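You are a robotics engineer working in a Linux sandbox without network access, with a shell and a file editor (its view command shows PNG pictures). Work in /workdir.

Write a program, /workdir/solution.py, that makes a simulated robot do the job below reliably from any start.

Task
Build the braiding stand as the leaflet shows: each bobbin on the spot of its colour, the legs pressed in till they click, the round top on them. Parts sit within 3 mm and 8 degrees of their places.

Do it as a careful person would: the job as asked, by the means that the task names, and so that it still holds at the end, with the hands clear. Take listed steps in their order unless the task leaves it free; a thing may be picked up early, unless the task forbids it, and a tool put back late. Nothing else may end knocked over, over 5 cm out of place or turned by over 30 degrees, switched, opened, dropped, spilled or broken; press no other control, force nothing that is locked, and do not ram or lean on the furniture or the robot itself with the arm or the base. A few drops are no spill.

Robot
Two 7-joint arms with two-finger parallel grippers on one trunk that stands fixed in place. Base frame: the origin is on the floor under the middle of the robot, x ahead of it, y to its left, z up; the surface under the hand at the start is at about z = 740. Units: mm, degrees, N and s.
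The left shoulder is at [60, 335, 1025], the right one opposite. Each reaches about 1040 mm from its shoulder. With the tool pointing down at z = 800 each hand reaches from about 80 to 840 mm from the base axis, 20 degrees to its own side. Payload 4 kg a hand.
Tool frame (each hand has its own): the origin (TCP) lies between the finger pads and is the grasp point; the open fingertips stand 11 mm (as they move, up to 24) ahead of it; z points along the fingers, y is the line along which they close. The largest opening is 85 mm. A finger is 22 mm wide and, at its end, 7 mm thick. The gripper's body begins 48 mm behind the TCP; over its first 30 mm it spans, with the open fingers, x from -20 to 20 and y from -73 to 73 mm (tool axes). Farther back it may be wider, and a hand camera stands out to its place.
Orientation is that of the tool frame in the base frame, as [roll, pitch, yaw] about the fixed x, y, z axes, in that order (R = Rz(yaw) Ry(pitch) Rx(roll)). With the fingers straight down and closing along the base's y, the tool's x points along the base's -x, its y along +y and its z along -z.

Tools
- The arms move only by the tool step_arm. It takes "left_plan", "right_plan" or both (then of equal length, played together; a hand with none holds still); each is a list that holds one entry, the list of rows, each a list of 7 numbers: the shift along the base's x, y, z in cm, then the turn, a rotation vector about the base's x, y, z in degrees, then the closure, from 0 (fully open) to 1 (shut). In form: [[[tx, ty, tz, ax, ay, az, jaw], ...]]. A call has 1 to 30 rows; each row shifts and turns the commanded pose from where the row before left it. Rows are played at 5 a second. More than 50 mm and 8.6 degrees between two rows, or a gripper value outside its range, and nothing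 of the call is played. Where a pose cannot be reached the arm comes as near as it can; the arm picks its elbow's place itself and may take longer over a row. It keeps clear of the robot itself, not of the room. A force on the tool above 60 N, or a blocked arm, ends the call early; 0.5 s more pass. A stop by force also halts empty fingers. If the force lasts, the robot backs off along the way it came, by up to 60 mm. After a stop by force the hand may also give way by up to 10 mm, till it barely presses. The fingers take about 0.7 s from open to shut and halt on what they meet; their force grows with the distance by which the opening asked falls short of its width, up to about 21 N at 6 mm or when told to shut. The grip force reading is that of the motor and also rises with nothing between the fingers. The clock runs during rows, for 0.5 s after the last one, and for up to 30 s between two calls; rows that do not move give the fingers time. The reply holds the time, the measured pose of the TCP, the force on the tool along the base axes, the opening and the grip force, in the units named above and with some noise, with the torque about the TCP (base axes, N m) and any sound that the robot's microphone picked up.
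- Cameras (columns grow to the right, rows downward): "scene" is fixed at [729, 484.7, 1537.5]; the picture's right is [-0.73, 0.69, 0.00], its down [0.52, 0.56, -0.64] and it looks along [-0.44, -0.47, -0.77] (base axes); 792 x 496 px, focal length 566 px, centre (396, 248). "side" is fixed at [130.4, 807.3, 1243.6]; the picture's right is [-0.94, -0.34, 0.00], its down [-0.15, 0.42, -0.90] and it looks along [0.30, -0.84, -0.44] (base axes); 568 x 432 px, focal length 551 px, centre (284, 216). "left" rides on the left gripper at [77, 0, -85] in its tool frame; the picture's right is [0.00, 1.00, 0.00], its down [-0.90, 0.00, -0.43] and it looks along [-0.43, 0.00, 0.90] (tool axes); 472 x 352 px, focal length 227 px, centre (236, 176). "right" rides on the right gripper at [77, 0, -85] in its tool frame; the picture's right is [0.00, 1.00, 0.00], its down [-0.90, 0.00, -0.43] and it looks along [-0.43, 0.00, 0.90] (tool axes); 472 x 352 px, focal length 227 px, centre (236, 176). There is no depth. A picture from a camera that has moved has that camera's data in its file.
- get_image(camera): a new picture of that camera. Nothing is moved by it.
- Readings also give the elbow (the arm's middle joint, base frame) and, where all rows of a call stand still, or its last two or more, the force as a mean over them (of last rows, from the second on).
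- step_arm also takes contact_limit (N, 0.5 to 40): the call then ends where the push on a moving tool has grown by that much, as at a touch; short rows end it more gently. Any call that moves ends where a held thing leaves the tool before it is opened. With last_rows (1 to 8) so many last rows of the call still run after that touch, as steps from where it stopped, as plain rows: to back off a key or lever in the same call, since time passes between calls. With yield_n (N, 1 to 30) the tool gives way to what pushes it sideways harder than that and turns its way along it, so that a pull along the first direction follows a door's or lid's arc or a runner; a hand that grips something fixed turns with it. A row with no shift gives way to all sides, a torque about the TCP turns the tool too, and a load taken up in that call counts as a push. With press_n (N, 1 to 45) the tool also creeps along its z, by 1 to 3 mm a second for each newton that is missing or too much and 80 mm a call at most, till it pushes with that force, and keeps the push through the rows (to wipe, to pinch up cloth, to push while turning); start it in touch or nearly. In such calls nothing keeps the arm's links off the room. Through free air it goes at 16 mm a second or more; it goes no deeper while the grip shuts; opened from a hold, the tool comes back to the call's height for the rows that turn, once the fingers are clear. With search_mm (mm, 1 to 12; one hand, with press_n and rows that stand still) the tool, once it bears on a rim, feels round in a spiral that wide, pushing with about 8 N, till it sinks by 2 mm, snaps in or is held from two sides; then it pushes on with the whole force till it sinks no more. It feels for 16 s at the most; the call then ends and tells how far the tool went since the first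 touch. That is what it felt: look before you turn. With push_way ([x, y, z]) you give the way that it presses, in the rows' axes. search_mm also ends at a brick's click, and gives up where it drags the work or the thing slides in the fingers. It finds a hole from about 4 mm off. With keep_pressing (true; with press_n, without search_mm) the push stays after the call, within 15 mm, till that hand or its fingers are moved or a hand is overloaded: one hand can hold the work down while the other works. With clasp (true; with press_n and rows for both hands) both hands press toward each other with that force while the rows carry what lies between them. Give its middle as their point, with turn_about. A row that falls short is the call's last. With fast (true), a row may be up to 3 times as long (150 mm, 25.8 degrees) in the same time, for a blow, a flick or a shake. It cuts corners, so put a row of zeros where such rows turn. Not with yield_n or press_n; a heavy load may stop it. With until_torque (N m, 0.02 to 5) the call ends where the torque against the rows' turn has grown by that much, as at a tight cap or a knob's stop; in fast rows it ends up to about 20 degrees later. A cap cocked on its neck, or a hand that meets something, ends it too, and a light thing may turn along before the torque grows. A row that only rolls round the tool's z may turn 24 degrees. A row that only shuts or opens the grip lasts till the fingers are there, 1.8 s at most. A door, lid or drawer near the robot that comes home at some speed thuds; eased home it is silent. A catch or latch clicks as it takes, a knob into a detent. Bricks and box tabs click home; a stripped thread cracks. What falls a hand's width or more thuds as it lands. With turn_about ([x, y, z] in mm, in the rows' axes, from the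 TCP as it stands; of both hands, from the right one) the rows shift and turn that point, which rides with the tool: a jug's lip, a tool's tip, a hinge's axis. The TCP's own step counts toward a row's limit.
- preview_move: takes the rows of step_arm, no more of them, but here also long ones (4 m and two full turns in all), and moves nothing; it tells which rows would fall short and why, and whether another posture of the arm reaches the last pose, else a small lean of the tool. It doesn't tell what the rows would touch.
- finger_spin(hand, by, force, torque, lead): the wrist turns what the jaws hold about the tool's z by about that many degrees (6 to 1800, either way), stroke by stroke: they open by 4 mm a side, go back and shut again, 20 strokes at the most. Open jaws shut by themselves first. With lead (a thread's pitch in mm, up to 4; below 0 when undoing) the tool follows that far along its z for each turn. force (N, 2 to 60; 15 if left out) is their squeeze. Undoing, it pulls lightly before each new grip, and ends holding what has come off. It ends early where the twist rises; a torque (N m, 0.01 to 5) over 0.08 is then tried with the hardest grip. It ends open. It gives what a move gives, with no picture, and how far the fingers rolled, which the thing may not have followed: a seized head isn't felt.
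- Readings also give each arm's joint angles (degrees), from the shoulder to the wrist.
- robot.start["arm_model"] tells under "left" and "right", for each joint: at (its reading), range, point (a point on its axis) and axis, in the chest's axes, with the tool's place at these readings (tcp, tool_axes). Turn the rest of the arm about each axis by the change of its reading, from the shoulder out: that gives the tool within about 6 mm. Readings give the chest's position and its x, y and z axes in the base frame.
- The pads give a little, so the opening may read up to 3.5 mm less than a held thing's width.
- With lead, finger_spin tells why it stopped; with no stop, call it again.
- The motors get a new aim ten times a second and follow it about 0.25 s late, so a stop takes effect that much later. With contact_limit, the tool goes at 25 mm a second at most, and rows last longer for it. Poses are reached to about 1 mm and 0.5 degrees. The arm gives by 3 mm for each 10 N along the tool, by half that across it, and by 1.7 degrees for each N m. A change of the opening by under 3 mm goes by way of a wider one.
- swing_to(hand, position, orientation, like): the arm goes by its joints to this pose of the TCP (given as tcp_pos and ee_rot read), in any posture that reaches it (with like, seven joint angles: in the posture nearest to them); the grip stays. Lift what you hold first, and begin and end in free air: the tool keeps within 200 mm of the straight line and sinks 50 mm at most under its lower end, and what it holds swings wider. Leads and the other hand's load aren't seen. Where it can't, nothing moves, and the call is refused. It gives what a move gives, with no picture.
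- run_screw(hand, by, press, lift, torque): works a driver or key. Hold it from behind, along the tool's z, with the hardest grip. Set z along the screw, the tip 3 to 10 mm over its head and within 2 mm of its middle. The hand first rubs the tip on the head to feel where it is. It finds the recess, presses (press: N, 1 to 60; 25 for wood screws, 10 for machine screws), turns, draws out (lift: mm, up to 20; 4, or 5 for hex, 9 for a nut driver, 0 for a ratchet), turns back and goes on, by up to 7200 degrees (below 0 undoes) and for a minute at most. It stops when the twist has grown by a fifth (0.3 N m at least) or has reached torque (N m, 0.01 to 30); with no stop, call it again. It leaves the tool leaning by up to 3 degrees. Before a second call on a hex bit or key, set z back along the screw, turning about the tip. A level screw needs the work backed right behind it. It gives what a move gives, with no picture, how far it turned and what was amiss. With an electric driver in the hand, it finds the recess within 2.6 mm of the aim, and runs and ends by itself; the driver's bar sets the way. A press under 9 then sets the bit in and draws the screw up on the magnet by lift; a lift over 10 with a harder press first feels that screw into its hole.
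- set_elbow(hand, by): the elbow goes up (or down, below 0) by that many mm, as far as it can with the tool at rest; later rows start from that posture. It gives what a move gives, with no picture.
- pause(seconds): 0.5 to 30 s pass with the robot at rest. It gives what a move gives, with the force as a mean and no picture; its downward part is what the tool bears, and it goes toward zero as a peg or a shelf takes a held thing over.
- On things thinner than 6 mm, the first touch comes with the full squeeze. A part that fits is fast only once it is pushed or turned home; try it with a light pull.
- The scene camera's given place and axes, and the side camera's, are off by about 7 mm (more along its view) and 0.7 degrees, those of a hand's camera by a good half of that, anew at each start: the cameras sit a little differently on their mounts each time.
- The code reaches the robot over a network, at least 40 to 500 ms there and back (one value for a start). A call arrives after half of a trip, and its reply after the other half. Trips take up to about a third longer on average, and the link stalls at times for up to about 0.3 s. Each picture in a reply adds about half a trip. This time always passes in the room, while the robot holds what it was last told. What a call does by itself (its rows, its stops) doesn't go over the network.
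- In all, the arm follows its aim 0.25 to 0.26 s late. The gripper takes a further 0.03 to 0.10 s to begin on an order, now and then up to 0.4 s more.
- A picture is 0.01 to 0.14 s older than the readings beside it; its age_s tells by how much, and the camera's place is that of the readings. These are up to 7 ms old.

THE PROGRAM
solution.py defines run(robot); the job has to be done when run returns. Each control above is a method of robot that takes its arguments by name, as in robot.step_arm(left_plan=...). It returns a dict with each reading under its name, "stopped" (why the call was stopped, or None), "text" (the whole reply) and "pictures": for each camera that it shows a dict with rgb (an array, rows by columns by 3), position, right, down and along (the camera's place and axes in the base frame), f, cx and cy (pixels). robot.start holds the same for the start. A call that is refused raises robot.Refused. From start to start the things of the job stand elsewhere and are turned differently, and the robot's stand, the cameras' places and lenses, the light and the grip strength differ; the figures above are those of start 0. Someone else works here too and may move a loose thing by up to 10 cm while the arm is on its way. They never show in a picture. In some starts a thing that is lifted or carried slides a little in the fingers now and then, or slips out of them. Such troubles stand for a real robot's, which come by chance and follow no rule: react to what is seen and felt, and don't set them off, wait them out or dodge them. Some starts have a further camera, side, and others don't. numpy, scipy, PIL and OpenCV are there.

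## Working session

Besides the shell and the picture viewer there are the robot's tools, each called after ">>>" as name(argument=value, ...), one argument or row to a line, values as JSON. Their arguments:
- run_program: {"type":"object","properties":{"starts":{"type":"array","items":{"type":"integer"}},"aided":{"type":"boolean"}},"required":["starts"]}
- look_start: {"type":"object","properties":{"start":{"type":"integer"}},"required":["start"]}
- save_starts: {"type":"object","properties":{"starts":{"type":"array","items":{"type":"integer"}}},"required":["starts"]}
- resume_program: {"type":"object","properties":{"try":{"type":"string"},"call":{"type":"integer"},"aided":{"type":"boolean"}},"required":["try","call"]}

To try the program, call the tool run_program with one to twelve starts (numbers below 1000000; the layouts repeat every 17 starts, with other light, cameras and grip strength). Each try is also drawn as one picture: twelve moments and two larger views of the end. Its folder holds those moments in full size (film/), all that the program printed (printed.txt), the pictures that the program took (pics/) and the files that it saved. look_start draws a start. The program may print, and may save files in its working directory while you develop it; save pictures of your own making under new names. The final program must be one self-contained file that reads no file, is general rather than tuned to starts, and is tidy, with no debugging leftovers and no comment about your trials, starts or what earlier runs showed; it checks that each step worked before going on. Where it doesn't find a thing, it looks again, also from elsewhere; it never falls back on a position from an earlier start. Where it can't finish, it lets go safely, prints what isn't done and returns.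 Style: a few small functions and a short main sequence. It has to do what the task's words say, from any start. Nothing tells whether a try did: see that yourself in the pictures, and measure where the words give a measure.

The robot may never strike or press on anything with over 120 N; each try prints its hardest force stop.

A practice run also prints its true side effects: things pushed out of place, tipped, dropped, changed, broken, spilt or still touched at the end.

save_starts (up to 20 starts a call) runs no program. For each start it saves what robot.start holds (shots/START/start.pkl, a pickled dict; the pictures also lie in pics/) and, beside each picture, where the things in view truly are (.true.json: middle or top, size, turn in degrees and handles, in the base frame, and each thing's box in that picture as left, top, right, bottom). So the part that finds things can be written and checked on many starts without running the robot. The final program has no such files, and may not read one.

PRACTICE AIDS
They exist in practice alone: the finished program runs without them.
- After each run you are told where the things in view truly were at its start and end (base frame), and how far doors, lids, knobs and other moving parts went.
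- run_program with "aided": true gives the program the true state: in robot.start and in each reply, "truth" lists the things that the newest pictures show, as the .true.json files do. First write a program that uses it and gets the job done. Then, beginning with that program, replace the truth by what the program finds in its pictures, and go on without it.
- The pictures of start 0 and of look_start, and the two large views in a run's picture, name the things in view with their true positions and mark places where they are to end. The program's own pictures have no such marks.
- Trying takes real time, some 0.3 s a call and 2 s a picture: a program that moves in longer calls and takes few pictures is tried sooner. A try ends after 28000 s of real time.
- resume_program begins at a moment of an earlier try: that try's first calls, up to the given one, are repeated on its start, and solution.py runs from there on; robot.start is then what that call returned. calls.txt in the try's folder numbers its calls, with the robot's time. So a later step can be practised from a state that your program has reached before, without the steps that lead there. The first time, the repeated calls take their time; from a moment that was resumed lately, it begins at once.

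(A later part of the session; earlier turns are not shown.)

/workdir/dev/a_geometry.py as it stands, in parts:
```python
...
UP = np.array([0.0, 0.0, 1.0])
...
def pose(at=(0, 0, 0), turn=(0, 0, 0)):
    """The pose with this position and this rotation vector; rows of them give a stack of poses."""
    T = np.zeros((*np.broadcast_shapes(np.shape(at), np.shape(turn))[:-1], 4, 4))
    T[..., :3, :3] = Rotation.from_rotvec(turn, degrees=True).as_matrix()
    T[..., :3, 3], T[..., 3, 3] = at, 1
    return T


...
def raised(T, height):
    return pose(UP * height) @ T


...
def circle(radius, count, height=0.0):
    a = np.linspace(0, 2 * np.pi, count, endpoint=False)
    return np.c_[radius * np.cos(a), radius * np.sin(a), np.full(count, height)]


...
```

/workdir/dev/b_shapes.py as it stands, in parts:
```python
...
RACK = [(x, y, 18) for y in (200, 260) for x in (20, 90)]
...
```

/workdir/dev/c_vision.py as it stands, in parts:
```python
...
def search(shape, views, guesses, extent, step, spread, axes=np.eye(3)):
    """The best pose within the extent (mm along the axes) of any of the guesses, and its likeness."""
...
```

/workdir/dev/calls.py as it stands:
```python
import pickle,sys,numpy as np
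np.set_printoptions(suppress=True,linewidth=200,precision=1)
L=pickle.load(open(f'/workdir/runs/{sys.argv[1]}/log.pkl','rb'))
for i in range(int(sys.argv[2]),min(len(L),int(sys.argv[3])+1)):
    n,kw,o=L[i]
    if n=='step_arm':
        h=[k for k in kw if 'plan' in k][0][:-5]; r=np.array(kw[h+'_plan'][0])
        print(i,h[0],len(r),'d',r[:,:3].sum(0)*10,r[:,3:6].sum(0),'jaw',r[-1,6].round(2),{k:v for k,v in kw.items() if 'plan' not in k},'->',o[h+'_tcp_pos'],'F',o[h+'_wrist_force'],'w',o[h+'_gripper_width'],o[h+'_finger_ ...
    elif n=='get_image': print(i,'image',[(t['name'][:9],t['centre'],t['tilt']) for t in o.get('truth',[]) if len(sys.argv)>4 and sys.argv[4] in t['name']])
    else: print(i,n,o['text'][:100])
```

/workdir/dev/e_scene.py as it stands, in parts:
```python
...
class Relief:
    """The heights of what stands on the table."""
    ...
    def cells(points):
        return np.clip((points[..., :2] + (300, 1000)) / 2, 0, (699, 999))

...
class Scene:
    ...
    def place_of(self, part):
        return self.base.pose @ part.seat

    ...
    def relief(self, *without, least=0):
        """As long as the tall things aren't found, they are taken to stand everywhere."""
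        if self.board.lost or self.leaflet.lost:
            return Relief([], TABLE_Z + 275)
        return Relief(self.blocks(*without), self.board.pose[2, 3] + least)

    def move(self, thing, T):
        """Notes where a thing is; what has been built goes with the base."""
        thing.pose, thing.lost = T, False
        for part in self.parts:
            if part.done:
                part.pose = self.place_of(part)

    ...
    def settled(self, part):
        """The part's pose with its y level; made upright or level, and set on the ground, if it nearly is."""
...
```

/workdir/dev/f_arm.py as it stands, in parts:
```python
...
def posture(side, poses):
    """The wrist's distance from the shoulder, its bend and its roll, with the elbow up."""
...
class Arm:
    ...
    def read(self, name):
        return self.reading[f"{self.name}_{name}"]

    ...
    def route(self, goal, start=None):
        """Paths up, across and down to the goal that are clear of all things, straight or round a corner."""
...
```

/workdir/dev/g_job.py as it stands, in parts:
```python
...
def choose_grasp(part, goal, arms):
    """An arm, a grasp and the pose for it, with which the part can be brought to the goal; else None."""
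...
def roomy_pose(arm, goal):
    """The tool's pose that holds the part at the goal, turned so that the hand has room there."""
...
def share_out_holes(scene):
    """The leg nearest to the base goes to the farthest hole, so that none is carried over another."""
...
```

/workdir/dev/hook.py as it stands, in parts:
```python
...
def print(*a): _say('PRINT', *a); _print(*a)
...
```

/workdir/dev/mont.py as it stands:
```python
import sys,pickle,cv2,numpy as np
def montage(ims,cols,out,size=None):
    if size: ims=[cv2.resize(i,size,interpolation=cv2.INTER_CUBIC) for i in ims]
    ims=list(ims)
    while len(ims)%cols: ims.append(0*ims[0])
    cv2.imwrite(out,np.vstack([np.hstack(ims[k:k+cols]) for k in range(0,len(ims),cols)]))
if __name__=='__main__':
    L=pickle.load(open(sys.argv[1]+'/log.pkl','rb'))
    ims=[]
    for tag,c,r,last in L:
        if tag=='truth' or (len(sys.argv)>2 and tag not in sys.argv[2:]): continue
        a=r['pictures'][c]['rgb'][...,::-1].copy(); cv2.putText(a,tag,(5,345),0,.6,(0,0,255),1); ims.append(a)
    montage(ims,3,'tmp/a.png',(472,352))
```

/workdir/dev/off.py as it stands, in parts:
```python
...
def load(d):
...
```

>>> run_program(
  starts=[68,71,73,74,77,78,81,83],
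  aided=true,
)

```text
start 68: the program ran to its end; ended at 803 s after 550 calls; force stops 0; side effects: none; picture: runs/019_start68/film.png
truly, at the start (base frame, mm): round braiding top middle [455.0, -240.0, 773.0], turned -90.0 degrees; red silk bobbin middle [313.0, -333.0, 771.0], turned -21.0 degrees; blue silk bobbin middle [286.0, 162.0, 771.0], turned -75.0 degrees; yellow silk bobbin middle [297.0, 332.0, 771.0], turned -44.0 degrees; green silk bobbin middle [259.0, -205.0, 771.0], turned -33.0 degrees; brass counterweight middle [257.0, -52.0, 776.0], turned -9.0 degrees; stand leg middle [410.0, 265.0, 860.0], turned -90.0 degrees; stand leg middle [410.0, 205.0, 860.0], turned -90.0 degrees; stand leg middle [480.0, 265.0, 860.0], turned -90.0 degrees; stand leg middle [480.0, 205.0, 860.0], turned -90.0 degrees; braiding stand base middle [410.0, 5.0, 773.0], turned -90.0 degrees; braiding stand board middle [390.0, 5.0, 756.0], turned -90.0 degrees; braiding stand leaflet middle [677.0, 83.0, 873.0], turned -92.0 degrees
truly, at the end (base frame, mm): round braiding top middle [410.0, 6.0, 961.0], turned -90.0 degrees; red silk bobbin middle [340.0, 5.0, 791.0], turned -3.0 degrees; blue silk bobbin middle [410.0, -65.0, 791.0], turned -128.0 degrees; yellow silk bobbin middle [479.0, 6.0, 791.0], turned -29.0 degrees; green silk bobbin middle [410.0, 75.0, 791.0], turned 28.0 degrees; brass counterweight middle [409.0, 5.0, 788.0], turned 24.0 degrees; stand leg middle [368.0, 47.0, 860.0], turned -120.0 degrees; stand leg middle [368.0, -37.0, 860.0], turned -105.0 degrees; stand leg middle [452.0, 47.0, 860.0], turned -119.0 degrees; stand leg middle [452.0, -37.0, 860.0], turned -105.0 degrees
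Trying again: the counterweight slipped out of the fingers.
Trying again: the red bobbin slipped out of the fingers.
Trying again: the green bobbin slipped out of the fingers.
Trying again: the blue bobbin slipped out of the fingers.
The braiding stand is built.

start 71: the program ran to its end; ended at 736 s after 349 calls; force stops 0; side effects: braid bobbin green is still touched; picture: runs/019_start71/film.png
truly, at the start (base frame, mm): round braiding top middle [455.0, -340.0, 773.0], turned -90.0 degrees; red silk bobbin middle [269.0, -501.0, 758.0], turned -178.0 degrees; blue silk bobbin middle [267.0, -116.0, 771.0], turned 97.0 degrees; yellow silk bobbin middle [251.0, 99.0, 771.0], turned -66.0 degrees; green silk bobbin middle [271.0, -36.0, 771.0], turned -17.0 degrees; brass counterweight middle [312.0, -405.0, 776.0], turned -86.0 degrees; stand leg middle [410.0, 165.0, 860.0], turned -90.0 degrees; stand leg middle [410.0, 105.0, 860.0], turned -90.0 degrees; stand leg middle [480.0, 165.0, 860.0], turned -90.0 degrees; stand leg middle [480.0, 105.0, 860.0], turned -90.0 degrees; braiding stand base middle [410.0, -95.0, 773.0], turned -90.0 degrees; braiding stand leaflet middle [698.0, -107.0, 873.0], turned -95.0 degrees; braiding stand board middle [390.0, -95.0, 756.0], turned -90.0 degrees
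truly, at the end (base frame, mm): round braiding top middle [455.0, -340.0, 773.0], turned -90.0 degrees; red silk bobbin middle [340.0, -96.0, 791.0], turned 136.0 degrees; blue silk bobbin middle [267.0, -116.0, 771.0], turned 97.0 degrees; yellow silk bobbin middle [251.0, 99.0, 771.0], turned -66.0 degrees; green silk bobbin middle [178.0, -72.0, 743.0], turned 0.0 degrees; brass counterweight middle [410.0, -95.0, 788.0], turned -8.0 degrees; stand leg middle [410.0, 165.0, 860.0], turned -90.0 degrees; stand leg middle [410.0, 105.0, 860.0], turned -90.0 degrees; stand leg middle [480.0, 165.0, 860.0], turned -90.0 degrees; stand leg middle [480.0, 105.0, 860.0], turned -90.0 degrees
Trying again: the counterweight slipped out of the fingers.
Trying again: the red bobbin slipped out of the fingers.
Trying again: the red bobbin had to be moved first.
Trying again: the green bobbin slipped out of the fingers.
Trying again: the green bobbin needs another grasp.
Trying again: no hand can bring the green bobbin to its place.
Trying again: no hand can bring the green bobbin to its place.
Trying again: no hand can bring the green bobbin to its place.
Trying again: no hand can bring the green bobbin to its place.
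Giving up: no hand can bring the green bobbin to its place.
Not in place: green bobbin, yellow bobbin, blue bobbin, leg 1, leg 3, leg 2, leg 4, round top.

start 73: the program ran to its end; ended at 843 s after 458 calls; force stops 0; side effects: none; picture: runs/019_start73/film.png
truly, at the start (base frame, mm): round braiding top middle [505.0, -290.0, 773.0], turned -90.0 degrees; red silk bobbin middle [313.0, -426.0, 759.0], turned 75.0 degrees; blue silk bobbin middle [617.0, 254.0, 763.0], turned 123.0 degrees; yellow silk bobbin middle [341.0, 179.0, 771.0], turned -105.0 degrees; green silk bobbin middle [380.0, -267.0, 771.0], turned -152.0 degrees; brass counterweight middle [313.0, -66.0, 776.0], turned -36.0 degrees; stand leg middle [460.0, 215.0, 860.0], turned -90.0 degrees; stand leg middle [460.0, 155.0, 860.0], turned -90.0 degrees; stand leg middle [530.0, 215.0, 860.0], turned -90.0 degrees; stand leg middle [530.0, 155.0, 860.0], turned -90.0 degrees; braiding stand base middle [460.0, -45.0, 773.0], turned -90.0 degrees; braiding stand board middle [440.0, -45.0, 756.0], turned -90.0 degrees; braiding stand leaflet middle [773.0, -29.0, 873.0], turned -79.0 degrees
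truly, at the end (base frame, mm): round braiding top middle [505.0, -290.0, 773.0], turned -90.0 degrees; red silk bobbin middle [390.0, -45.0, 791.0], turned 34.0 degrees; blue silk bobbin middle [619.0, 236.0, 758.0], turned 140.0 degrees; yellow silk bobbin middle [531.0, -45.0, 791.0], turned -110.0 degrees; green silk bobbin middle [460.0, 25.0, 791.0], turned -111.0 degrees; brass counterweight middle [460.0, -45.0, 788.0], turned 64.0 degrees; stand leg middle [460.0, 215.0, 860.0], turned -90.0 degrees; stand leg middle [460.0, 155.0, 860.0], turned -90.0 degrees; stand leg middle [530.0, 215.0, 860.0], turned -90.0 degrees; stand leg middle [530.0, 155.0, 860.0], turned -90.0 degrees
Trying again: the counterweight slipped out of the fingers.
Trying again: the green bobbin slipped out of the fingers.
Trying again: the yellow bobbin slipped out of the fingers.
Trying again: the blue bobbin needs another grasp.
Trying again: there is no room for the hand that sets the blue bobbin down.
Trying again: the blue bobbin slipped out of the fingers.
Trying again: no hand can bring the blue bobbin to its place.
Trying again: no hand can bring the blue bobbin to its place.
Trying again: no hand can bring the blue bobbin to its place.
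Trying again: no hand can bring the blue bobbin to its place.
Giving up: no hand can bring the blue bobbin to its place.
Not in place: blue bobbin, leg 2, leg 1, leg 4, leg 3, round top.

start 74: the program ran to its end; ended at 809 s after 549 calls; force stops 0; side effects: none; picture: runs/019_start74/film.png
truly, at the start (base frame, mm): round braiding top middle [555.0, -190.0, 773.0], turned -90.0 degrees; red silk bobbin middle [443.0, -238.0, 771.0], turned -19.0 degrees; blue silk bobbin middle [493.0, 402.0, 771.0], turned 22.0 degrees; yellow silk bobbin middle [427.0, 312.0, 771.0], turned -13.0 degrees; green silk bobbin middle [435.0, -323.0, 759.0], turned -9.0 degrees; brass counterweight middle [387.0, -171.0, 776.0], turned -38.0 degrees; stand leg middle [510.0, 315.0, 860.0], turned -90.0 degrees; stand leg middle [510.0, 255.0, 860.0], turned -90.0 degrees; stand leg middle [580.0, 315.0, 860.0], turned -90.0 degrees; stand leg middle [580.0, 255.0, 860.0], turned -90.0 degrees; braiding stand base middle [510.0, 55.0, 773.0], turned -90.0 degrees; braiding stand board middle [490.0, 55.0, 756.0], turned -90.0 degrees; braiding stand leaflet middle [789.0, 88.0, 873.0], turned -97.0 degrees
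truly, at the end (base frame, mm): round braiding top middle [509.0, 49.0, 961.0], turned -176.0 degrees; red silk bobbin middle [439.0, 44.0, 791.0], turned 18.0 degrees; blue silk bobbin middle [514.0, -20.0, 791.0], turned -32.0 degrees; yellow silk bobbin middle [579.0, 55.0, 791.0], turned -71.0 degrees; green silk bobbin middle [504.0, 119.0, 791.0], turned 41.0 degrees; brass counterweight middle [509.0, 49.0, 788.0], turned 12.0 degrees; stand leg middle [465.0, 89.0, 860.0], turned -116.0 degrees; stand leg middle [471.0, 5.0, 860.0], turned -119.0 degrees; stand leg middle [548.0, 94.0, 860.0], turned -117.0 degrees; stand leg middle [554.0, 11.0, 860.0], turned -118.0 degrees
Trying again: the counterweight slipped out of the fingers.
Trying again: the red bobbin slipped out of the fingers.
Trying again: the yellow bobbin slipped out of the fingers.
Trying again: the round top isn't seen in its place.
The braiding stand is built.

start 77: the program ran to its end; ended at 382 s after 228 calls; force stops 0; side effects: none; picture: runs/019_start77/film.png
truly, at the start (base frame, mm): round braiding top middle [455.0, -240.0, 773.0], turned -90.0 degrees; red silk bobbin middle [331.0, -193.0, 771.0], turned 36.0 degrees; blue silk bobbin middle [359.0, 253.0, 771.0], turned 17.0 degrees; yellow silk bobbin middle [278.0, 412.0, 758.0], turned -3.0 degrees; green silk bobbin middle [241.0, -197.0, 771.0], turned 16.0 degrees; brass counterweight middle [488.0, -124.0, 776.0], turned -29.0 degrees; stand leg middle [410.0, 265.0, 860.0], turned -90.0 degrees; stand leg middle [410.0, 205.0, 860.0], turned -90.0 degrees; stand leg middle [480.0, 265.0, 860.0], turned -90.0 degrees; stand leg middle [480.0, 205.0, 860.0], turned -90.0 degrees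; braiding stand base middle [410.0, 5.0, 773.0], turned -90.0 degrees; braiding stand board middle [390.0, 5.0, 756.0], turned -90.0 degrees; braiding stand leaflet middle [706.0, -2.0, 873.0], turned -88.0 degrees
truly, at the end (base frame, mm): round braiding top middle [455.0, -240.0, 773.0], turned -90.0 degrees; red silk bobbin middle [340.0, 5.0, 791.0], turned 49.0 degrees; blue silk bobbin middle [359.0, 253.0, 771.0], turned 17.0 degrees; yellow silk bobbin middle [278.0, 412.0, 758.0], turned -3.0 degrees; green silk bobbin middle [405.0, -25.0, 791.0], turned -86.0 degrees; brass counterweight middle [410.0, 6.0, 788.0], turned -10.0 degrees; stand leg middle [410.0, 265.0, 860.0], turned -90.0 degrees; stand leg middle [410.0, 205.0, 860.0], turned -90.0 degrees; stand leg middle [480.0, 265.0, 860.0], turned -90.0 degrees; stand leg middle [480.0, 205.0, 860.0], turned -90.0 degrees
Trying again: the counterweight slipped out of the fingers.
Trying again: the green bobbin slipped out of the fingers.
Giving up: stopped in row 1 (left hand): the held thing left the tool; the commanded pose is now the measured one.
Not in place: green bobbin, yellow bobbin, blue bobbin, leg 3, leg 1, leg 2, leg 4, round top.

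start 78: the program ran to its end; ended at 922 s after 527 calls; force stops 0; side effects: none; picture: runs/019_start78/film.png
truly, at the start (base frame, mm): round braiding top middle [555.0, -240.0, 773.0], turned -90.0 degrees; red silk bobbin middle [427.0, -289.0, 771.0], turned -105.0 degrees; blue silk bobbin middle [532.0, 340.0, 771.0], turned -167.0 degrees; yellow silk bobbin middle [635.0, 206.0, 771.0], turned 113.0 degrees; green silk bobbin middle [336.0, -304.0, 771.0], turned -91.0 degrees; brass counterweight middle [447.0, 137.0, 776.0], turned -162.0 degrees; stand leg middle [510.0, 265.0, 860.0], turned -90.0 degrees; stand leg middle [510.0, 205.0, 860.0], turned -90.0 degrees; stand leg middle [580.0, 265.0, 860.0], turned -90.0 degrees; stand leg middle [580.0, 205.0, 860.0], turned -90.0 degrees; braiding stand base middle [510.0, 5.0, 773.0], turned -90.0 degrees; braiding stand board middle [490.0, 5.0, 756.0], turned -90.0 degrees; braiding stand leaflet middle [797.0, -34.0, 873.0], turned -96.0 degrees
truly, at the end (base frame, mm): round braiding top middle [555.0, -240.0, 773.0], turned -90.0 degrees; red silk bobbin middle [439.0, 5.0, 791.0], turned -80.0 degrees; blue silk bobbin middle [511.0, -65.0, 791.0], turned 118.0 degrees; yellow silk bobbin middle [579.0, 5.0, 791.0], turned 30.0 degrees; green silk bobbin middle [510.0, 75.0, 791.0], turned -18.0 degrees; brass counterweight middle [509.0, 6.0, 788.0], turned 165.0 degrees; stand leg middle [510.0, 265.0, 860.0], turned -90.0 degrees; stand leg middle [694.0, 59.0, 749.0], turned -10.0 degrees; stand leg middle [580.0, 265.0, 860.0], turned -90.0 degrees; stand leg middle [580.0, 205.0, 860.0], turned -90.0 degrees
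Trying again: the counterweight isn't where it was.
Trying again: the counterweight slipped out of the fingers.
Trying again: the red bobbin slipped out of the fingers.
Trying again: the green bobbin slipped out of the fingers.
Trying again: the yellow bobbin slipped out of the fingers.
Trying again: the leg 2 slipped out of the fingers.
Trying again: the leg 2 needs another grasp.
Trying again: no hand can bring the leg 2 to its place.
Trying again: no hand can bring the leg 2 to its place.
Trying again: no hand can bring the leg 2 to its place.
Trying again: no hand can bring the leg 2 to its place.
Giving up: no hand can bring the leg 2 to its place.
Not in place: leg 2, leg 1, leg 3, leg 4, round top.

start 81: the program ran to its end; ended at 947 s after 537 calls; force stops 0; side effects: braid bobbin blue on the floor; picture: runs/019_start81/film.png
truly, at the start (base frame, mm): round braiding top middle [555.0, -240.0, 773.0], turned -90.0 degrees; red silk bobbin middle [350.0, -352.0, 771.0], turned 171.0 degrees; blue silk bobbin middle [367.0, 32.0, 771.0], turned 178.0 degrees; yellow silk bobbin middle [357.0, 329.0, 771.0], turned 87.0 degrees; green silk bobbin middle [342.0, -17.0, 771.0], turned 0.0 degrees; brass counterweight middle [545.0, -345.0, 776.0], turned -76.0 degrees; stand leg middle [510.0, 265.0, 860.0], turned -90.0 degrees; stand leg middle [510.0, 205.0, 860.0], turned -90.0 degrees; stand leg middle [580.0, 265.0, 860.0], turned -90.0 degrees; stand leg middle [580.0, 205.0, 860.0], turned -90.0 degrees; braiding stand base middle [510.0, 5.0, 773.0], turned -90.0 degrees; braiding stand board middle [490.0, 5.0, 756.0], turned -90.0 degrees; braiding stand leaflet middle [796.0, -61.0, 873.0], turned -88.0 degrees
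truly, at the end (base frame, mm): round braiding top middle [555.0, -240.0, 773.0], turned -90.0 degrees; red silk bobbin middle [439.0, 6.0, 791.0], turned -141.0 degrees; blue silk bobbin middle [244.0, 69.0, 18.0], turned -169.0 degrees; yellow silk bobbin middle [580.0, 5.0, 791.0], turned 36.0 degrees; green silk bobbin middle [509.0, 75.0, 791.0], turned 62.0 degrees; brass counterweight middle [509.0, 5.0, 788.0], turned -32.0 degrees; stand leg middle [510.0, 265.0, 860.0], turned -90.0 degrees; stand leg middle [510.0, 205.0, 860.0], turned -90.0 degrees; stand leg middle [580.0, 265.0, 860.0], turned -90.0 degrees; stand leg middle [580.0, 205.0, 860.0], turned -90.0 degrees
Trying again: the red bobbin slipped out of the fingers.
Trying again: the green bobbin slipped out of the fingers.
Trying again: the yellow bobbin slipped out of the fingers.
Trying again: the blue bobbin slipped out of the fingers.
Trying again: the blue bobbin is nowhere to be seen.
Trying again: the blue bobbin is nowhere to be seen.
Trying again: the blue bobbin is nowhere to be seen.
Trying again: the blue bobbin is nowhere to be seen.
Giving up: the blue bobbin is nowhere to be seen.
Not in place: blue bobbin, leg 2, leg 1, leg 3, leg 4, round top.

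start 83: the program ran to its end; ended at 1418 s after 509 calls; force stops 0; side effects: none; picture: runs/019_start83/film.png
truly, at the start (base frame, mm): round braiding top middle [455.0, -240.0, 773.0], turned -90.0 degrees; red silk bobbin middle [346.0, -225.0, 771.0], turned -88.0 degrees; blue silk bobbin middle [252.0, 173.0, 771.0], turned 94.0 degrees; yellow silk bobbin middle [528.0, 345.0, 771.0], turned -126.0 degrees; green silk bobbin middle [346.0, 135.0, 771.0], turned -97.0 degrees; brass counterweight middle [328.0, -328.0, 776.0], turned 69.0 degrees; stand leg middle [410.0, 265.0, 860.0], turned -90.0 degrees; stand leg middle [410.0, 205.0, 860.0], turned -90.0 degrees; stand leg middle [480.0, 265.0, 860.0], turned -90.0 degrees; stand leg middle [480.0, 205.0, 860.0], turned -90.0 degrees; braiding stand base middle [410.0, 5.0, 773.0], turned -90.0 degrees; braiding stand board middle [390.0, 5.0, 756.0], turned -90.0 degrees; braiding stand leaflet middle [695.0, 123.0, 873.0], turned -93.0 degrees
truly, at the end (base frame, mm): round braiding top middle [455.0, -240.0, 773.0], turned -90.0 degrees; red silk bobbin middle [346.0, -225.0, 771.0], turned -88.0 degrees; blue silk bobbin middle [252.0, 173.0, 771.0], turned 94.0 degrees; yellow silk bobbin middle [528.0, 345.0, 771.0], turned -126.0 degrees; green silk bobbin middle [346.0, 135.0, 771.0], turned -97.0 degrees; brass counterweight middle [161.0, -106.0, 60.0], turned -21.0 degrees; stand leg middle [410.0, 265.0, 860.0], turned -90.0 degrees; stand leg middle [410.0, 205.0, 860.0], turned -90.0 degrees; stand leg middle [480.0, 265.0, 860.0], turned -90.0 degrees; stand leg middle [480.0, 205.0, 860.0], turned -90.0 degrees
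Trying again: the counterweight slipped out of the fingers.
Trying again: the counterweight is nowhere to be seen.
Trying again: the counterweight is nowhere to be seen.
Trying again: the counterweight is nowhere to be seen.
Trying again: the counterweight is nowhere to be seen.
Giving up: the counterweight is nowhere to be seen.
Not in place: counterweight, red bobbin, green bobbin, yellow bobbin, blue bobbin, leg 2, leg 3, leg 1, leg 4, round top.
```

```bash
cd /workdir; for r in 68 71 73 74 77 78 81 83; do echo == $r; grep -A6 "DROP" runs/019_start$r/trace.txt | python -c "
import sys,re
w=False
for l in sys.stdin:
    if 'DROP' in l: print(l.strip()[:110],end=' '); w=True
    elif w and ' find ' in l:
        m=re.search(r'([\d.]+) at \[([^\]]*)\] tilt ([\d.]+)/?(\d*)',l); print('->',m[1],m[2],'tilt',m[3],m[4]); w=False
print()"; done; grep -A14 "===== leg 2" runs/019_start78/trace.txt | cut -c1-220 | head -30
```

```text
== 68
[98 184s p27] DROP counterweight from [304.9 -31.  848.7] base [408.5   6.2 774.2] -> 0.68 294.  -35.3 776.2 tilt 0.1 0
[165 277s p42] DROP red bobbin from [ 322.7 -227.9  800.8] base [410.8   5.5 773. ] -> 0.74  318.1 -250.6  772.6 tilt 6.0 0
[234 375s p58] DROP green bobbin from [ 310.8 -110.9  821.2] base [410.8   5.7 773. ] -> 0.77  293.1 -143.2  772.4 tilt 2.9 0
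[330 516s p79] DROP blue bobbin from [300.6 133.9 821.7] base [408.6   5.8 773.4] -> 0.74 288.2 154.5 771.5 tilt 2.0 0

== 71
[105 228s p27] DROP counterweight from [ 392.2 -134.7  849.2] base [409.1 -95.8 773.4] -> 0.46  411.1 -123.6  785.7 tilt 90.3 90
[174 352s p42] DROP red bobbin from [ 268.  -465.5  799.7] base [409.2 -95.1 773.2] -> 0.59  267.3 -501.8  758.2 tilt 91.0 90
[266 503s p60] DROP green bobbin from [336.5 -31.4 838.9] base [409.1 -95.3 773.4] -> 0.57 181.4 -74.4 752.6 tilt 89.5 90

== 73
[98 205s p27] DROP counterweight from [405.  -51.5 848.7] base [458.4 -44.  773.7] -> 0.68 380.  -72.7 796.2 tilt 0.2 0
[194 354s p49] DROP green bobbin from [ 407.5 -163.9  821.4] base [460.5 -44.3 773.3] -> 0.78  395.7 -197.   772.9 tilt 2.9 0
[267 480s p66] DROP yellow bobbin from [339.2 147.3 801.1] base [460.5 -44.5 773.3] -> 0.66 336.9 148.  769.8 tilt 89.2 90
[389 685s p89] DROP blue bobbin from [614.3 239.5 852.3] base [460.4 -44.3 773.2] -> 0.58 618.7 236.4 756.9 tilt 89.3 90

== 74
[99 189s p27] DROP counterweight from [454.3 -47.4 829.5] base [509.4  53.9 773.7] -> 0.68 465.3 -27.8 795.4 tilt 0.4 0
[164 273s p42] DROP red bobbin from [ 442.1 -104.2  812.2] base [509.6  55.6 773. ] -> 0.79  441.9 -119.7  772.3 tilt 1.1 0
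[263 410s p64] DROP yellow bobbin from [469.2 201.6 906.3] base [509.1  53.8 773.4] -> 0.73 455.5 222.6 771.6 tilt 0.1 0
[328 503s p78] DROP blue bobbin from [460.3 389.  801.7] base [509.   54.1 773.8] 
== 77
[100 199s p27] DROP counterweight from [471.  -96.6 827.1] base [410.1   7.3 773.7] -> 0.67  484.7 -119.8  775.9 tilt 0.8 0
[192 323s p48] DROP green bobbin from [372.3  13.6 860.9] base [411.    5.3 772.9] -> 0.64 398.3 -34.1 789.4 tilt 89.7 90

== 78
[125 223s p33] DROP counterweight from [411.7 183.1 805.4] base [509.4   6.6 773.3] -> 0.61 403.9 212.7 775.5 tilt 1.5 0
[191 317s p47] DROP red bobbin from [ 426.5 -254.4  800.4] base [509.6   6.4 773.4] -> 0.70  425.6 -275.3  772.9 tilt 1.2 0
[254 402s p62] DROP green bobbin from [ 401.2 -162.2  810.1] base [508.9   6.8 773.7] -> 0.72  399.5 -165.7  773.  tilt 1.0 0
[321 503s p76] DROP yellow bobbin from [640.2 172.5 891.9] base [510.2   5.2 772.9] -> 0.62 705.7 189.  756.3 tilt 87.6 90

== 81
[131 217s p36] DROP red bobbin from [ 379.1 -214.4  801.9] base [509.    6.3 773.6] -> 0.69  380.2 -191.8  771.2 tilt 89.6 90
[200 324s p50] DROP green bobbin from [367.7  -1.2 857.1] base [508.3   6.2 773.5] -> 0.62 358.   -7.4 770.6 tilt 0.1 0
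[263 413s p64] DROP yellow bobbin from [364.3 261.1 801.7] base [509.7   6.  773. ] -> 0.77 365.7 284.9 771.7 tilt 2.1 0
[331 515s p79] DROP blue bobbin from [396.6  14.3 859.5] base [508.3   6.5 773.4] -> 0.10 508.1 -62.9 811.8 tilt 88.0 90

== 83
[102 238s p27] DROP counterweight from [ 364.1 -190.2  848.5] base [410.2   7.  773.5] -> 0.39 500.1 247.4 783.2 tilt 129.4 90

[405 610s p96] choose_grasp ===== leg 2 left w18/32 in part [ -0.   0. 170.] [  0.   0. -10.] at [509.8 205.2 928.4] z [ -0.  -0. -10.] posture [514.5  59.7 -61.1] 
[414 622s p98] confirm leg 2 True 0.75 (0.75/0.76) at [510.3 205.  859.1] tilt 0.2/0 err [ 0.3 -0.  -0.9] 
[421 632s p98]    > stopped in row 8 (left hand): the held thing left the tool {} [[-1.9, -1.5, -0.5]]
[424 636s p98] PRINT Trying again: the leg 2 slipped out of the fingers.
[436 656s p102] find leg 2 0.48 at [577.  243.5 862.3] tilt 12.9/0 err [ -3.  -21.5   2.3] (18s)
[438 656s p102] choose_grasp ===== leg 2 left w18/32 in part [ -2.6   0.  169.7] [ 2.6  0.  -9.7] at [576.2 230.8 928.8] z [  0.7  -0.3 -10. ] posture [ 547.7   58.9 -114.1] 
[446 683s p104] confirm leg 2 True 0.34 (0.29/0.34!) at [577.2 234.3 857.1] tilt 15.7/0 err [-2.8 29.3 -2.9] 
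[446 683s p104] PRINT Trying again: the leg 2 needs another grasp.
[446 683s p104] choose_grasp ===== leg 2 NONE 
[446 683s p104] PRINT Trying again: no hand can bring the leg 2 to its place.
[460 704s p108] find leg 2 0.58 at [694.3  58.7 748.2] tilt 88.9/90 err [ 0.3 -0.3 -0.8] (8s)
[460 704s p108] choose_grasp ===== leg 2 NONE 
[460 704s p108] choose_grasp ===== leg 2 NONE 
[460 704s p108] choose_grasp ===== leg 2 NONE 
[460 704s p108] PRINT Trying again: no hand can bring the leg 2 to its place.
[473 732s p112] find leg 2 0.44 at [584.  260.9 868.1] tilt 1.0/0 err [ 4.  -4.1  8.1] (23s)
[486 772s p116] find leg 2 0.46 at [694.4  59.  748.8] tilt 89.2/90 err [ 0.4  0.  -0.2] (36s)
[486 772s p116] choose_grasp ===== leg 2 NONE 
[486 772s p116] choose_grasp ===== leg 2 NONE 
[486 772s p116] choose_grasp ===== leg 2 NONE 
[486 772s p116] PRINT Trying again: no hand can bring the leg 2 to its place.
[499 819s p120] find leg 2 0.41 at [695.1  59.2 747.4] tilt 89.2/90 err [ 1.1  0.2 -1.6] (23s)
[511 858s p124] find leg 2 0.48 at [589.4 255.8 869.8] tilt 4.6/0 err [ 9.4 -9.2  9.8] (52s)
[511 858s p124] choose_grasp ===== leg 2 NONE 
[511 858s p124] PRINT Trying again: no hand can bring the leg 2 to its place.
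[525 907s p128] find leg 2 0.58 at [706.7  54.9 746.5] tilt 90.7/90 err [12.7 -4.1 -2.5] (8s)
[525 907s p128] choose_grasp ===== leg 2 NONE 
[525 907s p128] choose_grasp ===== leg 2 NONE 
[525 907s p128] choose_grasp ===== leg 2 NONE 
[525 907s p128] PRINT Giving up: no hand can bring the leg 2 to its place.
```

```bash
cd /workdir; cat > tmp/r1.py <<'EOF'
import pickle,sys,numpy as np
np.set_printoptions(suppress=True,linewidth=200,precision=0)
def rows(run,i):
    L=pickle.load(open(f'/workdir/runs/{run}/log.pkl','rb'))
    n,kw,o=L[i];h=[k for k in kw if 'plan' in k][0][:-5]; r=np.array(kw[h+'_plan'][0])
    p=[x[2][h+'_tcp_pos'] for x in L[:i] if h+'_tcp_pos' in x[2]][-1]
    print(run,i,' '.join(str(q)+('*' if j<.99 else '') for q,j in zip(np.vstack([p,p+10*np.cumsum(r[:,:3],0)]),[1,*r[:,6]])))
rows('019_start83',103);rows('019_start71',267);rows('019_start81',332);rows('019_start78',421);rows('019_start78',322)
EOF
python tmp/r1.py; python dev/calls.py 019_start78 415 424; sed -n '/===== green/,$p' runs/019_start77/trace.txt | cut -c1-200 | tail -12; python dev/calls.py 019_start77 207 230; grep -A22 "===== blue" runs/019_start73/trace.txt | cut -c1-200 | head -24
```

```text
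019_start83 103 [ 329. -324.  829.] [ 333. -306.  847.] [ 338. -289.  864.] [ 346. -254.  865.] [ 355. -220.  865.] [ 364. -185.  865.]* [ 373. -151.  854.]* [ 381. -116.  854.]* [390. -81. 865.] [390. -81. 865.] [390. -81. 865.] [390. -81. 865.]
019_start71 267 [271. -37. 831.] [293. -35. 837.] [315. -33. 848.] [337. -31. 848.]* [359. -30. 853.]* [380. -28. 859.]* [402. -26. 863.] [402. -26. 863.] [402. -26. 863.] [402. -26. 863.]
019_start81 332 [365.  33. 858.] [395.  15. 869.]* [423.  -4. 869.]* [451. -23. 869.]* [479. -42. 869.] [479. -42. 869.] [479. -42. 869.] [479. -42. 869.]
019_start78 421 [512. 204. 978.] [506. 171. 977.] [503. 153. 994.] [ 500.  136. 1011.] [ 494.  101. 1011.] [ 488.   67. 1011.] [ 481.   32. 1011.] [ 475.   -3. 1011.] [ 469.  -38. 1011.] [ 469.  -38. 1011.]
019_start78 322 [639. 205. 901.] [645. 174. 900.]* [648. 157. 883.]* [651. 139. 867.]* [654. 122. 849.] [654. 122. 849.] [654. 122. 849.] [654. 122. 849.]
415 l 2 d [  1.2  -0.6 -16.2] [ 0.  -0.1 -0.2] jaw 0.62 {} -> [509.8, 205.0, 968.5] F [0.8, 0.6, -0.5] w 31.3 0.0 t 623.5  []
416 l 3 d [  0.6  -0.2 -41.4] [ 0.  -0.1 -0.1] jaw 0.62 {'contact_limit': 4} -> [511.4, 204.6, 928.0] F [1.1, 0.8, -0.1] w 31.3 0.0 t 625.9  []
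417 l 4 d [0. 0. 0.] [0. 0. 0.] jaw 1.0 {} -> [511.4, 204.7, 928.0] F [0.5, 0.4, 0.3] w 18.1 44.6 t 627.6  []
418 l 2 d [ 0.  0. 30.] [0. 0. 0.] jaw 1.0 {} -> [512.4, 205.6, 956.5] F [-0.1, -0.3, 0.0] w 18.1 44.8 t 628.6  []
419 preview_move every row is in reach
420 l 2 d [ 0.   0.  21.9] [0. 0. 0.] jaw 1.0 {} -> [511.7, 204.4, 978.2] F [-0.4, -0.8, 0.0] w 18.1 44.9 t 630.1  []
421 l 9 d [ -42.7 -242.    32.7] [  0.1   0.  -45. ] jaw 1.0 {} -> [475.0, 17.4, 1010.8] F [-1.9, -1.5, -0.5] w 0.0 35.8 t 632.2 stopped in row 8 (left hand): the held thing left the tool; the comman []
422 l 4 d [0. 0. 0.] [0. 0. 0.] jaw 1.0 {} -> [477.7, 21.7, 1011.5] F [-0.3, 0.8, 0.3] w 0.0 36.1 t 633.5  []
423 l 4 d [0. 0. 0.] [0. 0. 0.] jaw 0.62 {} -> [477.6, 21.7, 1011.5] F [-0.1, -0.3, 0.1] w 32.0 0.1 t 635.3  []
424 l 3 d [ 0.  0. 65.] [0. 0. 0.] jaw 0.62 {} -> [477.8, 22.2, 1074.9] F [-0.4, -0.4, -0.3] w 32.0 0.0 t 636.5  []
[178 303s p45] choose_grasp ===== green bobbin left w36/50 in part [-0.  0. 26.] [  0.   0. -10.] at [ 241.7 -197.2  779. ] z [ -0.   0. -10.] posture [566.   49.3 -11.1] (3s)
[185 314s p47] confirm green bobbin True 0.87 (0.87/0.87) at [ 241.4 -197.2  770.3] tilt 0.3/0 err [ 0.4 -0.2 -0.7] 
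[189 320s p48] check_grip 0.85/0.86 0.85/0.86 w 35.4 grip [ 1.7 -0.3  6.8] TRUE [ 0.3 -0.2  7.7] axis [-0.4 -0.1] at [ 242.8 -197.2  771.9] tilt 0.2/1 err [ 0.8 -1.2  0.9] off [-169.8 -271.2  -18.3] 
[192 323s p48] DROP green bobbin from [372.3  13.6 860.9] base [411.    5.3 772.9]
[196 332s p48] PRINT Trying again: the green bobbin slipped out of the fingers.
[208 352s p52] find green bobbin 0.64 at [398.3 -34.1 789.4] tilt 89.7/90 err [ 2.3 -0.1 -0.6] 
[210 352s p52] choose_grasp ===== green bobbin left w36/50 in part [-11.3   0.   27.3] [ 7.1  0.  -7.1] at [395.1 -41.7 801.6] z [ 2.7  6.5 -7.1] posture [ 630.9   88.4 -144.7] 
[217 365s p54] confirm green bobbin True 0.71 (0.71/0.73) at [397.6 -33.9 789.9] tilt 89.7/90 err [ 1.6  0.1 -0.1] 
[221 371s p55] check_grip 0.77/0.78 0.77/0.78 w 35.2 grip [-1.1  0.7 15. ] TRUE [-1.6 -0.2 14.9] axis [-40.3   0.5] at [399.1 -34.  790.3] tilt 90.0/90 err [1.1 0.  0.3] off [ -4.7 -91.6  18.4] 
[225 374s p55]    > stopped in row 1 (left hand): the held thing left the tool {} [[0.4, -0.1, 0.7]]
[225 374s p55] PRINT Giving up: stopped in row 1 (left hand): the held thing left the tool; the commanded pose is now the measured one.
[228 382s p55] PRINT Not in place: green bobbin, yellow bobbin, blue bobbin, leg 3, leg 1, leg 2, leg 4, round top.
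207 l 2 d [-0.  -1.7 -3. ] [ 0.1 -0.  -0.1] jaw 0.41 {} -> [344.7, 32.9, 998.1] F [0.3, 0.6, -0.1] w 50.1 0.0 t 352.3  []
208 image []
209 preview_move every row is in reach
210 preview_move every row is in reach
211 l 4 d [0. 0. 0.] [0. 0. 0.] jaw 0.41 {} -> [344.7, 32.9, 998.3] F [0.0, 0.5, 0.6] w 50.1 0.0 t 359.2  []
212 l 6 d [-14.2 -47.7 -24.7] [32.  -5.5  6.8] jaw 0.41 {} -> [330.8, -15.5, 972.7] F [0.0, 0.2, 0.2] w 50.1 0.0 t 361.1  []
213 l 4 d [  -0.3    0.7 -101.1] [-0.3  0.1  0.1] jaw 0.41 {} -> [330.5, -13.9, 871.4] F [-0.8, 0.3, 0.0] w 50.1 0.1 t 362.5  []
214 image []
215 l 3 d [ 64.6 -27.8  -9.9] [-0.1 -0.1 -0.1] jaw 0.41 {} -> [396.1, -41.7, 861.6] F [0.0, -0.6, -0.1] w 50.1 0.1 t 363.9  []
216 l 2 d [-1. -0. -5.] [ 0.1 -0.   0. ] jaw 0.41 {} -> [394.4, -41.7, 856.6] F [0.2, 0.4, -0.5] w 50.1 0.0 t 364.9  []
217 image []
218 l 2 d [ -0.    0.1 -15. ] [ 0.1 -0.  -0.2] jaw 0.41 {} -> [393.9, -41.6, 841.8] F [0.2, 0.0, -0.6] w 50.1 0.1 t 366.4  []
219 l 3 d [  0.5   0.  -40.2] [ 0.1 -0.  -0.2] jaw 0.41 {'contact_limit': 4} -> [394.5, -42.5, 801.5] F [-0.2, 0.1, -0.2] w 50.1 0.0 t 368.8  []
220 l 4 d [0. 0. 0.] [0. 0. 0.] jaw 1.0 {} -> [394.5, -42.8, 801.6] F [0.1, 0.3, -0.2] w 35.2 26.9 t 370.6  []
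221 image []
222 l 2 d [ 0.  0. 30.] [ 0.  0. -0.] jaw 1.0 {} -> [394.7, -42.6, 831.6] F [-0.2, 0.5, -0.3] w 35.2 26.2 t 372.1  []
223 preview_move every row is in reach
224 l 3 d [ 0.  0. 46.] [ 0.  0. -0.] jaw 1.0 {} -> [394.5, -41.9, 878.6] F [-0.7, -1.1, 0.3] w 0.0 15.7 t 373.7  []
225 l 4 d [0. 0. 0.] [ 0.  0. -0.] jaw 1.0 {} -> [394.3, -42.0, 878.6] F [0.4, -0.1, 0.7] w 0.0 20.9 t 374.5 stopped in row 1 (left hand): the held thing left the tool; the comman []
226 l 3 d [ 0.   0.  51.9] [ 0.  0. -0.] jaw 1.0 {} -> [395.2, -42.1, 930.7] F [0.0, -0.2, 0.0] w 0.0 20.4 t 375.9  []
227 l 5 d [76.8 79.2 -3.4] [-10.6  -4.7   9.6] jaw 1.0 {} -> [472.2, 39.4, 927.3] F [0.9, 0.6, -0.2] w 0.0 20.4 t 377.5  []
228 l 18 d [-22.2 520.6 182.7] [-41.9  -2.9  56.1] jaw 1.0 {} -> [450.1, 559.5, 1107.6] F [-0.4, -0.1, -0.3] w 0.0 20.2 t 381.7  []
[322 578s p77] choose_grasp ===== blue bobbin left w36/50 in part [-0.  0. 29.] [  0.   0. -10.] at [616.6 255.8 776.6] z [  0.   0. -10.] posture [565.6  49.   81.9] (3s)
[331 596s p79] confirm blue bobbin True 0.66 (0.47/0.66!) at [616.4 255.8 762.3] tilt 15.1/20 err [-0.6  1.8 -0.7] 
[331 596s p79] PRINT Trying again: the blue bobbin needs another grasp.
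[333 596s p79] choose_grasp ===== blue bobbin left w36/50 in part [-0.  0. 26.] [  0.   0. -10.] at [618.2 255.7 768.7] z [-2.6  0.1 -9.7] posture [645.6  75.4  -4.2] (4s)
[340 610s p81] confirm blue bobbin True 0.70 (0.52/0.70!) at [616.2 255.3 764.3] tilt 26.0/20 err [-0.8  1.3  1.3] 
[344 617s p82] check_grip 0.41/0.36 0.41/0.46 w 35.7 grip [ 0.6 -0.4  5.3] TRUE [-0.9  0.1  7. ] axis [-0.4 -0.1] at [619.1 256.3 763.9] tilt 25.9/16 err [2.1 0.3 0.9] off [150.7 371.1 -25.7] 
[346 619s p82]    > left hand would fall short: row 1 (row 1: joint 6 at its end (1 is at the shoulder); short by 10.0 mm and 0.0 degrees; another posture of the arm reaches the last pose) {} [None]
[347 619s p82]    > left hand would fall short: row 1 (row 1: joint 6 at its end (1 is at the shoulder); short by 20.0 mm and 0.0 degrees; another posture of the arm reaches the last pose) {} [None]
[348 619s p82]    > left hand would fall short: row 1 (row 1: joint 6 at its end (1 is at the shoulder); short by 21.0 mm and 0.0 degrees; another posture of the arm reaches the last pose) {} [None]
[349 619s p82]    > left hand would fall short: row 1 (row 1: joint 6 at its end (1 is at the shoulder); short by 20.0 mm and 0.0 degrees; another posture of the arm reaches the last pose) {} [None]
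[350 619s p82]    > left hand would fall short: row 1 (row 1: joint 6 at its end (1 is at the shoulder); short by 12.0 mm and 0.0 degrees; another posture of the arm reaches the last pose) {} [None]
[351 619s p82]    > left hand would fall short: row 1 (row 1: joint 6 at its end (1 is at the shoulder); short by 25.0 mm and 0.0 degrees; another posture of the arm reaches the last pose) {} [None]
[352 619s p82]    > left hand would fall short: row 1 (row 1: joint 6 at its end (1 is at the shoulder); short by 12.0 mm and 0.0 degrees; another posture of the arm reaches the last pose) {} [None]
[353 619s p82]    > left hand would fall short: row 1 (row 1: joint 6 at its end (1 is at the shoulder); short by 10.0 mm and 0.0 degrees; another posture of the arm reaches the last pose) {} [None]
[354 619s p82]    > left hand would fall short: row 1 (row 1: joint 6 at its end (1 is at the shoulder); short by 12.0 mm and 0.0 degrees; another posture of the arm reaches the last pose) {} [None]
[355 619s p82]    > left hand would fall short: row 1 (row 1: joint 6 at its end (1 is at the shoulder); short by 10.0 mm and 0.0 degrees; another posture of the arm reaches the last pose) {} [None]
[356 619s p82]    > left hand would fall short: row 1, 2, 3 (row 1: joint 6 at its end (1 is at the shoulder); short by 12.0 mm and 0.0 degrees; another posture of the arm reaches the last p {} [None]
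[357 619s p82]    > left hand would fall short: row 1, 2 (row 1: joint 6 at its end (1 is at the shoulder); short by 6.0 mm and 1.0 degrees; another posture of the arm reaches the last pose) {} [None]
[359 629s p82]    > stopped in row 2 (left hand): touch {'contact_limit': 4} [[0.3, 0.7, 0.5]]
[361 633s p82] PRINT Trying again: there is no room for the hand that sets the blue bobbin down.
[373 655s p86] find blue bobbin 0.51 at [612.3 259.  758.1] tilt 6.1/0 err [-1.7  2.  -0.9] 
[375 655s p86] choose_grasp ===== blue bobbin left w36/50 in part [-0.  0. 26.] [  0.   0. -10.] at [612.1 259.2 764.9] z [ -0.   0. -10.] posture [559.5  47.   -7.8] (4s)
[382 674s p88] confirm blue bobbin True 0.82 (0.82/0.82) at [614.2 257.5 759.3] tilt 0.6/0 err [0.2 0.5 0.3] 
[386 681s p89] check_grip 0.73/0.76 0.73/0.77 w 36.1 grip [ 0.3 -0.5  6. ] TRUE [ 0.2 -0.2  5. ] axis [-0.   0.4] at [613.1 258.3 758. ] tilt 0.0/0 err [ 0.1  0.3 -1. ] off [153.1 372.4 -33.5] 
```

```bash
cd /workdir; cat tmp/g3.py; echo ------; cat tmp/g2.py; ls shots | head -30
```

```text
exec(open('/workdir/tmp/g2.py').read().split("if __name__")[0])
def say(pieces):
    return ' | '.join(f"{len(p)}:{np.array(p)[-1][:3,3].round()} zmax {np.array(p)[:,2,3].max():.0f}" for p in pieces)
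im=np.zeros((1000,700,3),np.uint8); im[:]=np.clip((S.relief().heights[0]-730)*3,0,255)[...,None]
S.bobbins[3].pose=pose(apply(S.board.pose,(107,320,12)))
for p in S.parts:
    r=choose_grasp(p,S.place_of(p),arms); arm,g,T=r
    def put(T): arm.reading={**arm.reading,arm.name+'_tcp_pos':T[:3,3],arm.name+'_ee_rot':Rotation.from_matrix(T[:3,:3]).as_euler('xyz',degrees=True),arm.name+'_gripper_width':g.width,arm.name+'_joint angles':[0]*6+[arm.side*float(posture(arm.side,T)[2])]}
    t=time.time();print(p.name,arm.name,g.pose[:3,3],'\n  to',say(arm.route(raised(T,70))),round(time.time()-t,2))
    put(raised(T,30)); arm.load,arm.grasp,arm.grip=p,g,inv(T)@S.settled(p)
    end=roomy_pose(arm,S.place_of(p)); t=time.time(); R_=arm.route(raised(end,p.kind.entry+40)); print('  carry',T[:3,3].round(),say(R_),round(time.time()-t,2))
    t=time.time(); print('  spots',[(apply(s,p.shape.middle).round().tolist(),s[:3,2].round(1).tolist()) for s in free_spots(p,arms)],round(time.time()-t,1))
    cv2.polylines(im,[Relief.cells((np.vstack(R_)@arm.grip@pose(p.shape.middle))[:,:3,3]).astype(np.int32)],False,(0,0,255))
    put(raised(end,65)); arm.load=None; p.done=True; p.pose=S.place_of(p)
cv2.imwrite('/workdir/tmp/a.png',cv2.resize(im[280:780,220:550],None,fx=1.6,fy=1.6))
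------
exec(open('/workdir/dev/off.py').read())
L=pickle.load(open('/workdir/runs/015_start31/log.pkl','rb'))
class R:
    start=L[0][2]; Refused=KeyError
    def preview_move(s,**k): return {'text':'ok'}
def call_on(*a): pass
S=Scene();arms=[Arm(R(),n,S) for n in('right','left')]
for t,(n,T) in zip(S.things,pickle.load(open('/workdir/tmp/scene31.pkl','rb'))): S.move(t,T)
share_out_holes(S)
def show(p,goal):
    t=time.time();r=choose_grasp(p,goal,arms)
    return f"{p.name} "+(f"{r[0].name} w{r[1].width}/{r[1].opening} in part {r[1].pose[:3, 3]} {r[1].pose[:3, 2] * 10} z {r[2][:3, 2] * 10}" if r else 'NONE')+f" {time.time()-t:.1f}s"
if __name__=='__main__':
  for p in S.parts:
    print(show(p,S.place_of(p))); p.done=True; p.pose=S.place_of(p)
  for p in [*S.legs,S.top]: p.done=False
  for t,(n,T) in zip(S.things,pickle.load(open('/workdir/tmp/scene31.pkl','rb'))):
    if not t.done: t.pose=T
  g=S.bobbins[1]; g.done=False; rng=np.random.default_rng(0); n=0
  while n<16:
    xy=rng.uniform(-80,80,2); a=rng.uniform(0,6.28); w=np.array([np.cos(a),np.sin(a),0])
    g.pose=pointing(w,apply(S.base.pose,(*xy,38))-19*w)
    if S.relief(g).overlap(g.pose[None],np.vstack([skin(18,0,10,20,30,38),skin(9,0,19,38)]),0)[0]>1.5: continue
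    n+=1;r=show(g,S.place_of(g))
    if 'NONE' in r: r+=' | '+show(g,S.free_spots(g)[0])
    if r.count('NONE')==2: r+=' | '+show(g,S.free_spots(g)[1])
    print(xy,round(np.degrees(a)),r,flush=True)
0
1
10
11
12
13
14
15
16
2
3
4
5
6
7
8
9
```

```bash
cd /workdir; cat > tmp/g5.py <<'EOF'
exec(open('/workdir/dev/off.py').read())
import json
def call_on(*a): pass
def layout(k):
    st=pickle.load(open(f'/workdir/shots/{k}/start.pkl','rb'))
    class R:
        start=st; Refused=KeyError
        def preview_move(s,**k): return {'text':'ok'}
    tt={}
    for f in glob.glob(f'/workdir/shots/{k}/pics/*.true.json'):
        j=json.load(open(f))
        for t in (j if isinstance(j,list) else j.get('things',j.get('truth'))): tt[t['name'],tuple(np.round(np.array(t['centre'][:2])/20))]=t
    def get(w): return [t for (n,_),t in tt.items() if w in n]
    S=Scene();arms=[Arm(R(),n,S) for n in('right','left')]
    b=np.array(get('stand base')[0]['centre'],float)
    S.move(S.base,pose((*b[:2],752)));S.move(S.board,pose((b[0]-20,b[1],740)))
    l=(get('leaflet') or [dict(centre=(b[0]+290,b[1]),turn=-90)])[0];h=np.radians(l.get('turn',l.get('yaw',-90))+90)
    S.move(S.leaflet,pose((l['centre'][0]-94*np.cos(h),l['centre'][1]-94*np.sin(h),740),UP*np.degrees(h)))
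    S.move(S.top,S.board.pose@pose((65,-245,24)))
    for leg,hole in zip(S.legs,RACK): S.move(leg,S.board.pose@pose(hole))
    for p in [S.weight,*S.bobbins]:
        c=get(p.name.split()[0])[0]['centre']; S.move(p,pose((*c[:2],752 if c[2]>768 else 740)))
    share_out_holes(S)
    return S,arms
def put(arm,T,w): arm.reading={**arm.reading,arm.name+'_tcp_pos':T[:3,3],arm.name+'_ee_rot':Rotation.from_matrix(T[:3,:3]).as_euler('xyz',degrees=True),arm.name+'_gripper_width':w,arm.name+'_joint angles':[0]*6+[arm.side*float(posture(arm.side,T)[2])]}
if __name__=='__main__':
  LIFT,HOVER=map(float,sys.argv[1:3]);tot=[];ims=[]
  for k in map(int,sys.argv[3:]):
    S,arms=layout(k);row=[]
    im=np.zeros((1000,700,3),np.uint8); im[:]=np.clip((S.relief().heights[0]-730)*3,0,255)[...,None]
    for p in S.parts:
        arm,g,T=choose_grasp(p,S.place_of(p),arms)
        put(arm,raised(T,LIFT),g.width); arm.load,arm.grasp,arm.grip=p,g,inv(T)@S.settled(p)
        end=roomy_pose(arm,S.place_of(p));t=time.time(); P=np.vstack(arm.route(raised(end,p.kind.entry+HOVER)));t=time.time()-t
        q=(P@arm.grip)[:,:3,3];s=np.r_[0,np.cumsum(norm(np.diff(q,axis=0),axis=1))];u=np.arange(0,s[-1],2.);Q=np.transpose([np.interp(u,s,c) for c in q.T]);h=Q[:,2]-752
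        row.append((s[-1],2*(h>36).sum(),(h**2).sum()*2/1e4,h.max(),t))
        if p is not S.top:
          for c,hh in zip(Relief.cells(Q).astype(int),h): cv2.circle(im,tuple(map(int,c)),1,(0,255,0) if hh<36 else (0,200,255) if hh<62 else (0,0,255),-1)
        put(arm,raised(end,65),g.width); arm.load=None; p.done=True; p.pose=S.place_of(p)
    tot.append(row);c=Relief.cells(S.board.pose[:3,3]).astype(int);ims.append(im[c[1]-225:c[1]+225,c[0]-100:c[0]+130])
  tot=np.array(tot);print('small len,high,h2,hmax,t',tot[:,:5].mean((0,1)),'legs',tot[:,5:9].mean((0,1)))
  cv2.imwrite('/workdir/tmp/a.png',np.hstack(ims[:6]))
EOF
python - <<'EOF'
import json,glob
j=json.load(open(glob.glob('/workdir/shots/5/pics/*scene.true.json')[0])); print(str(j)[:500])
EOF
time python tmp/g5.py 30 40 0 3 5 10 13 15
```

```text
{'time_s': 0.0, 'things': [{'name': 'round braiding top', 'centre': [505.0, -290.0, 773.0], 'size': [150.0, 150.0, 18.0], 'yaw': -90.0, 'tilt': 0, 'foot_top_z': [764.0, 782.0], 'box': [395, 155, 482, 225]}, {'name': 'red silk bobbin', 'centre': [313.0, -426.0, 759.0], 'size': [36.0, 36.0, 38.0], 'yaw': 75.0, 'tilt': 0, 'foot_top_z': [740.0, 778.0], 'box': [562, 203, 587, 232]}, {'name': 'blue silk bobbin', 'centre': [617.0, 254.0, 763.0], 'size': [36.0, 36.0, 38.0], 'yaw': 123.0, 'tilt': 21, 'fo
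small len,high,h2,hmax,t [335.72 281.27 197.22  90.62   0.12] legs [268.64 267.5  113.34  73.93   0.11]
real	2m39.784s
user	2m38.434s
sys	0m1.352s
```

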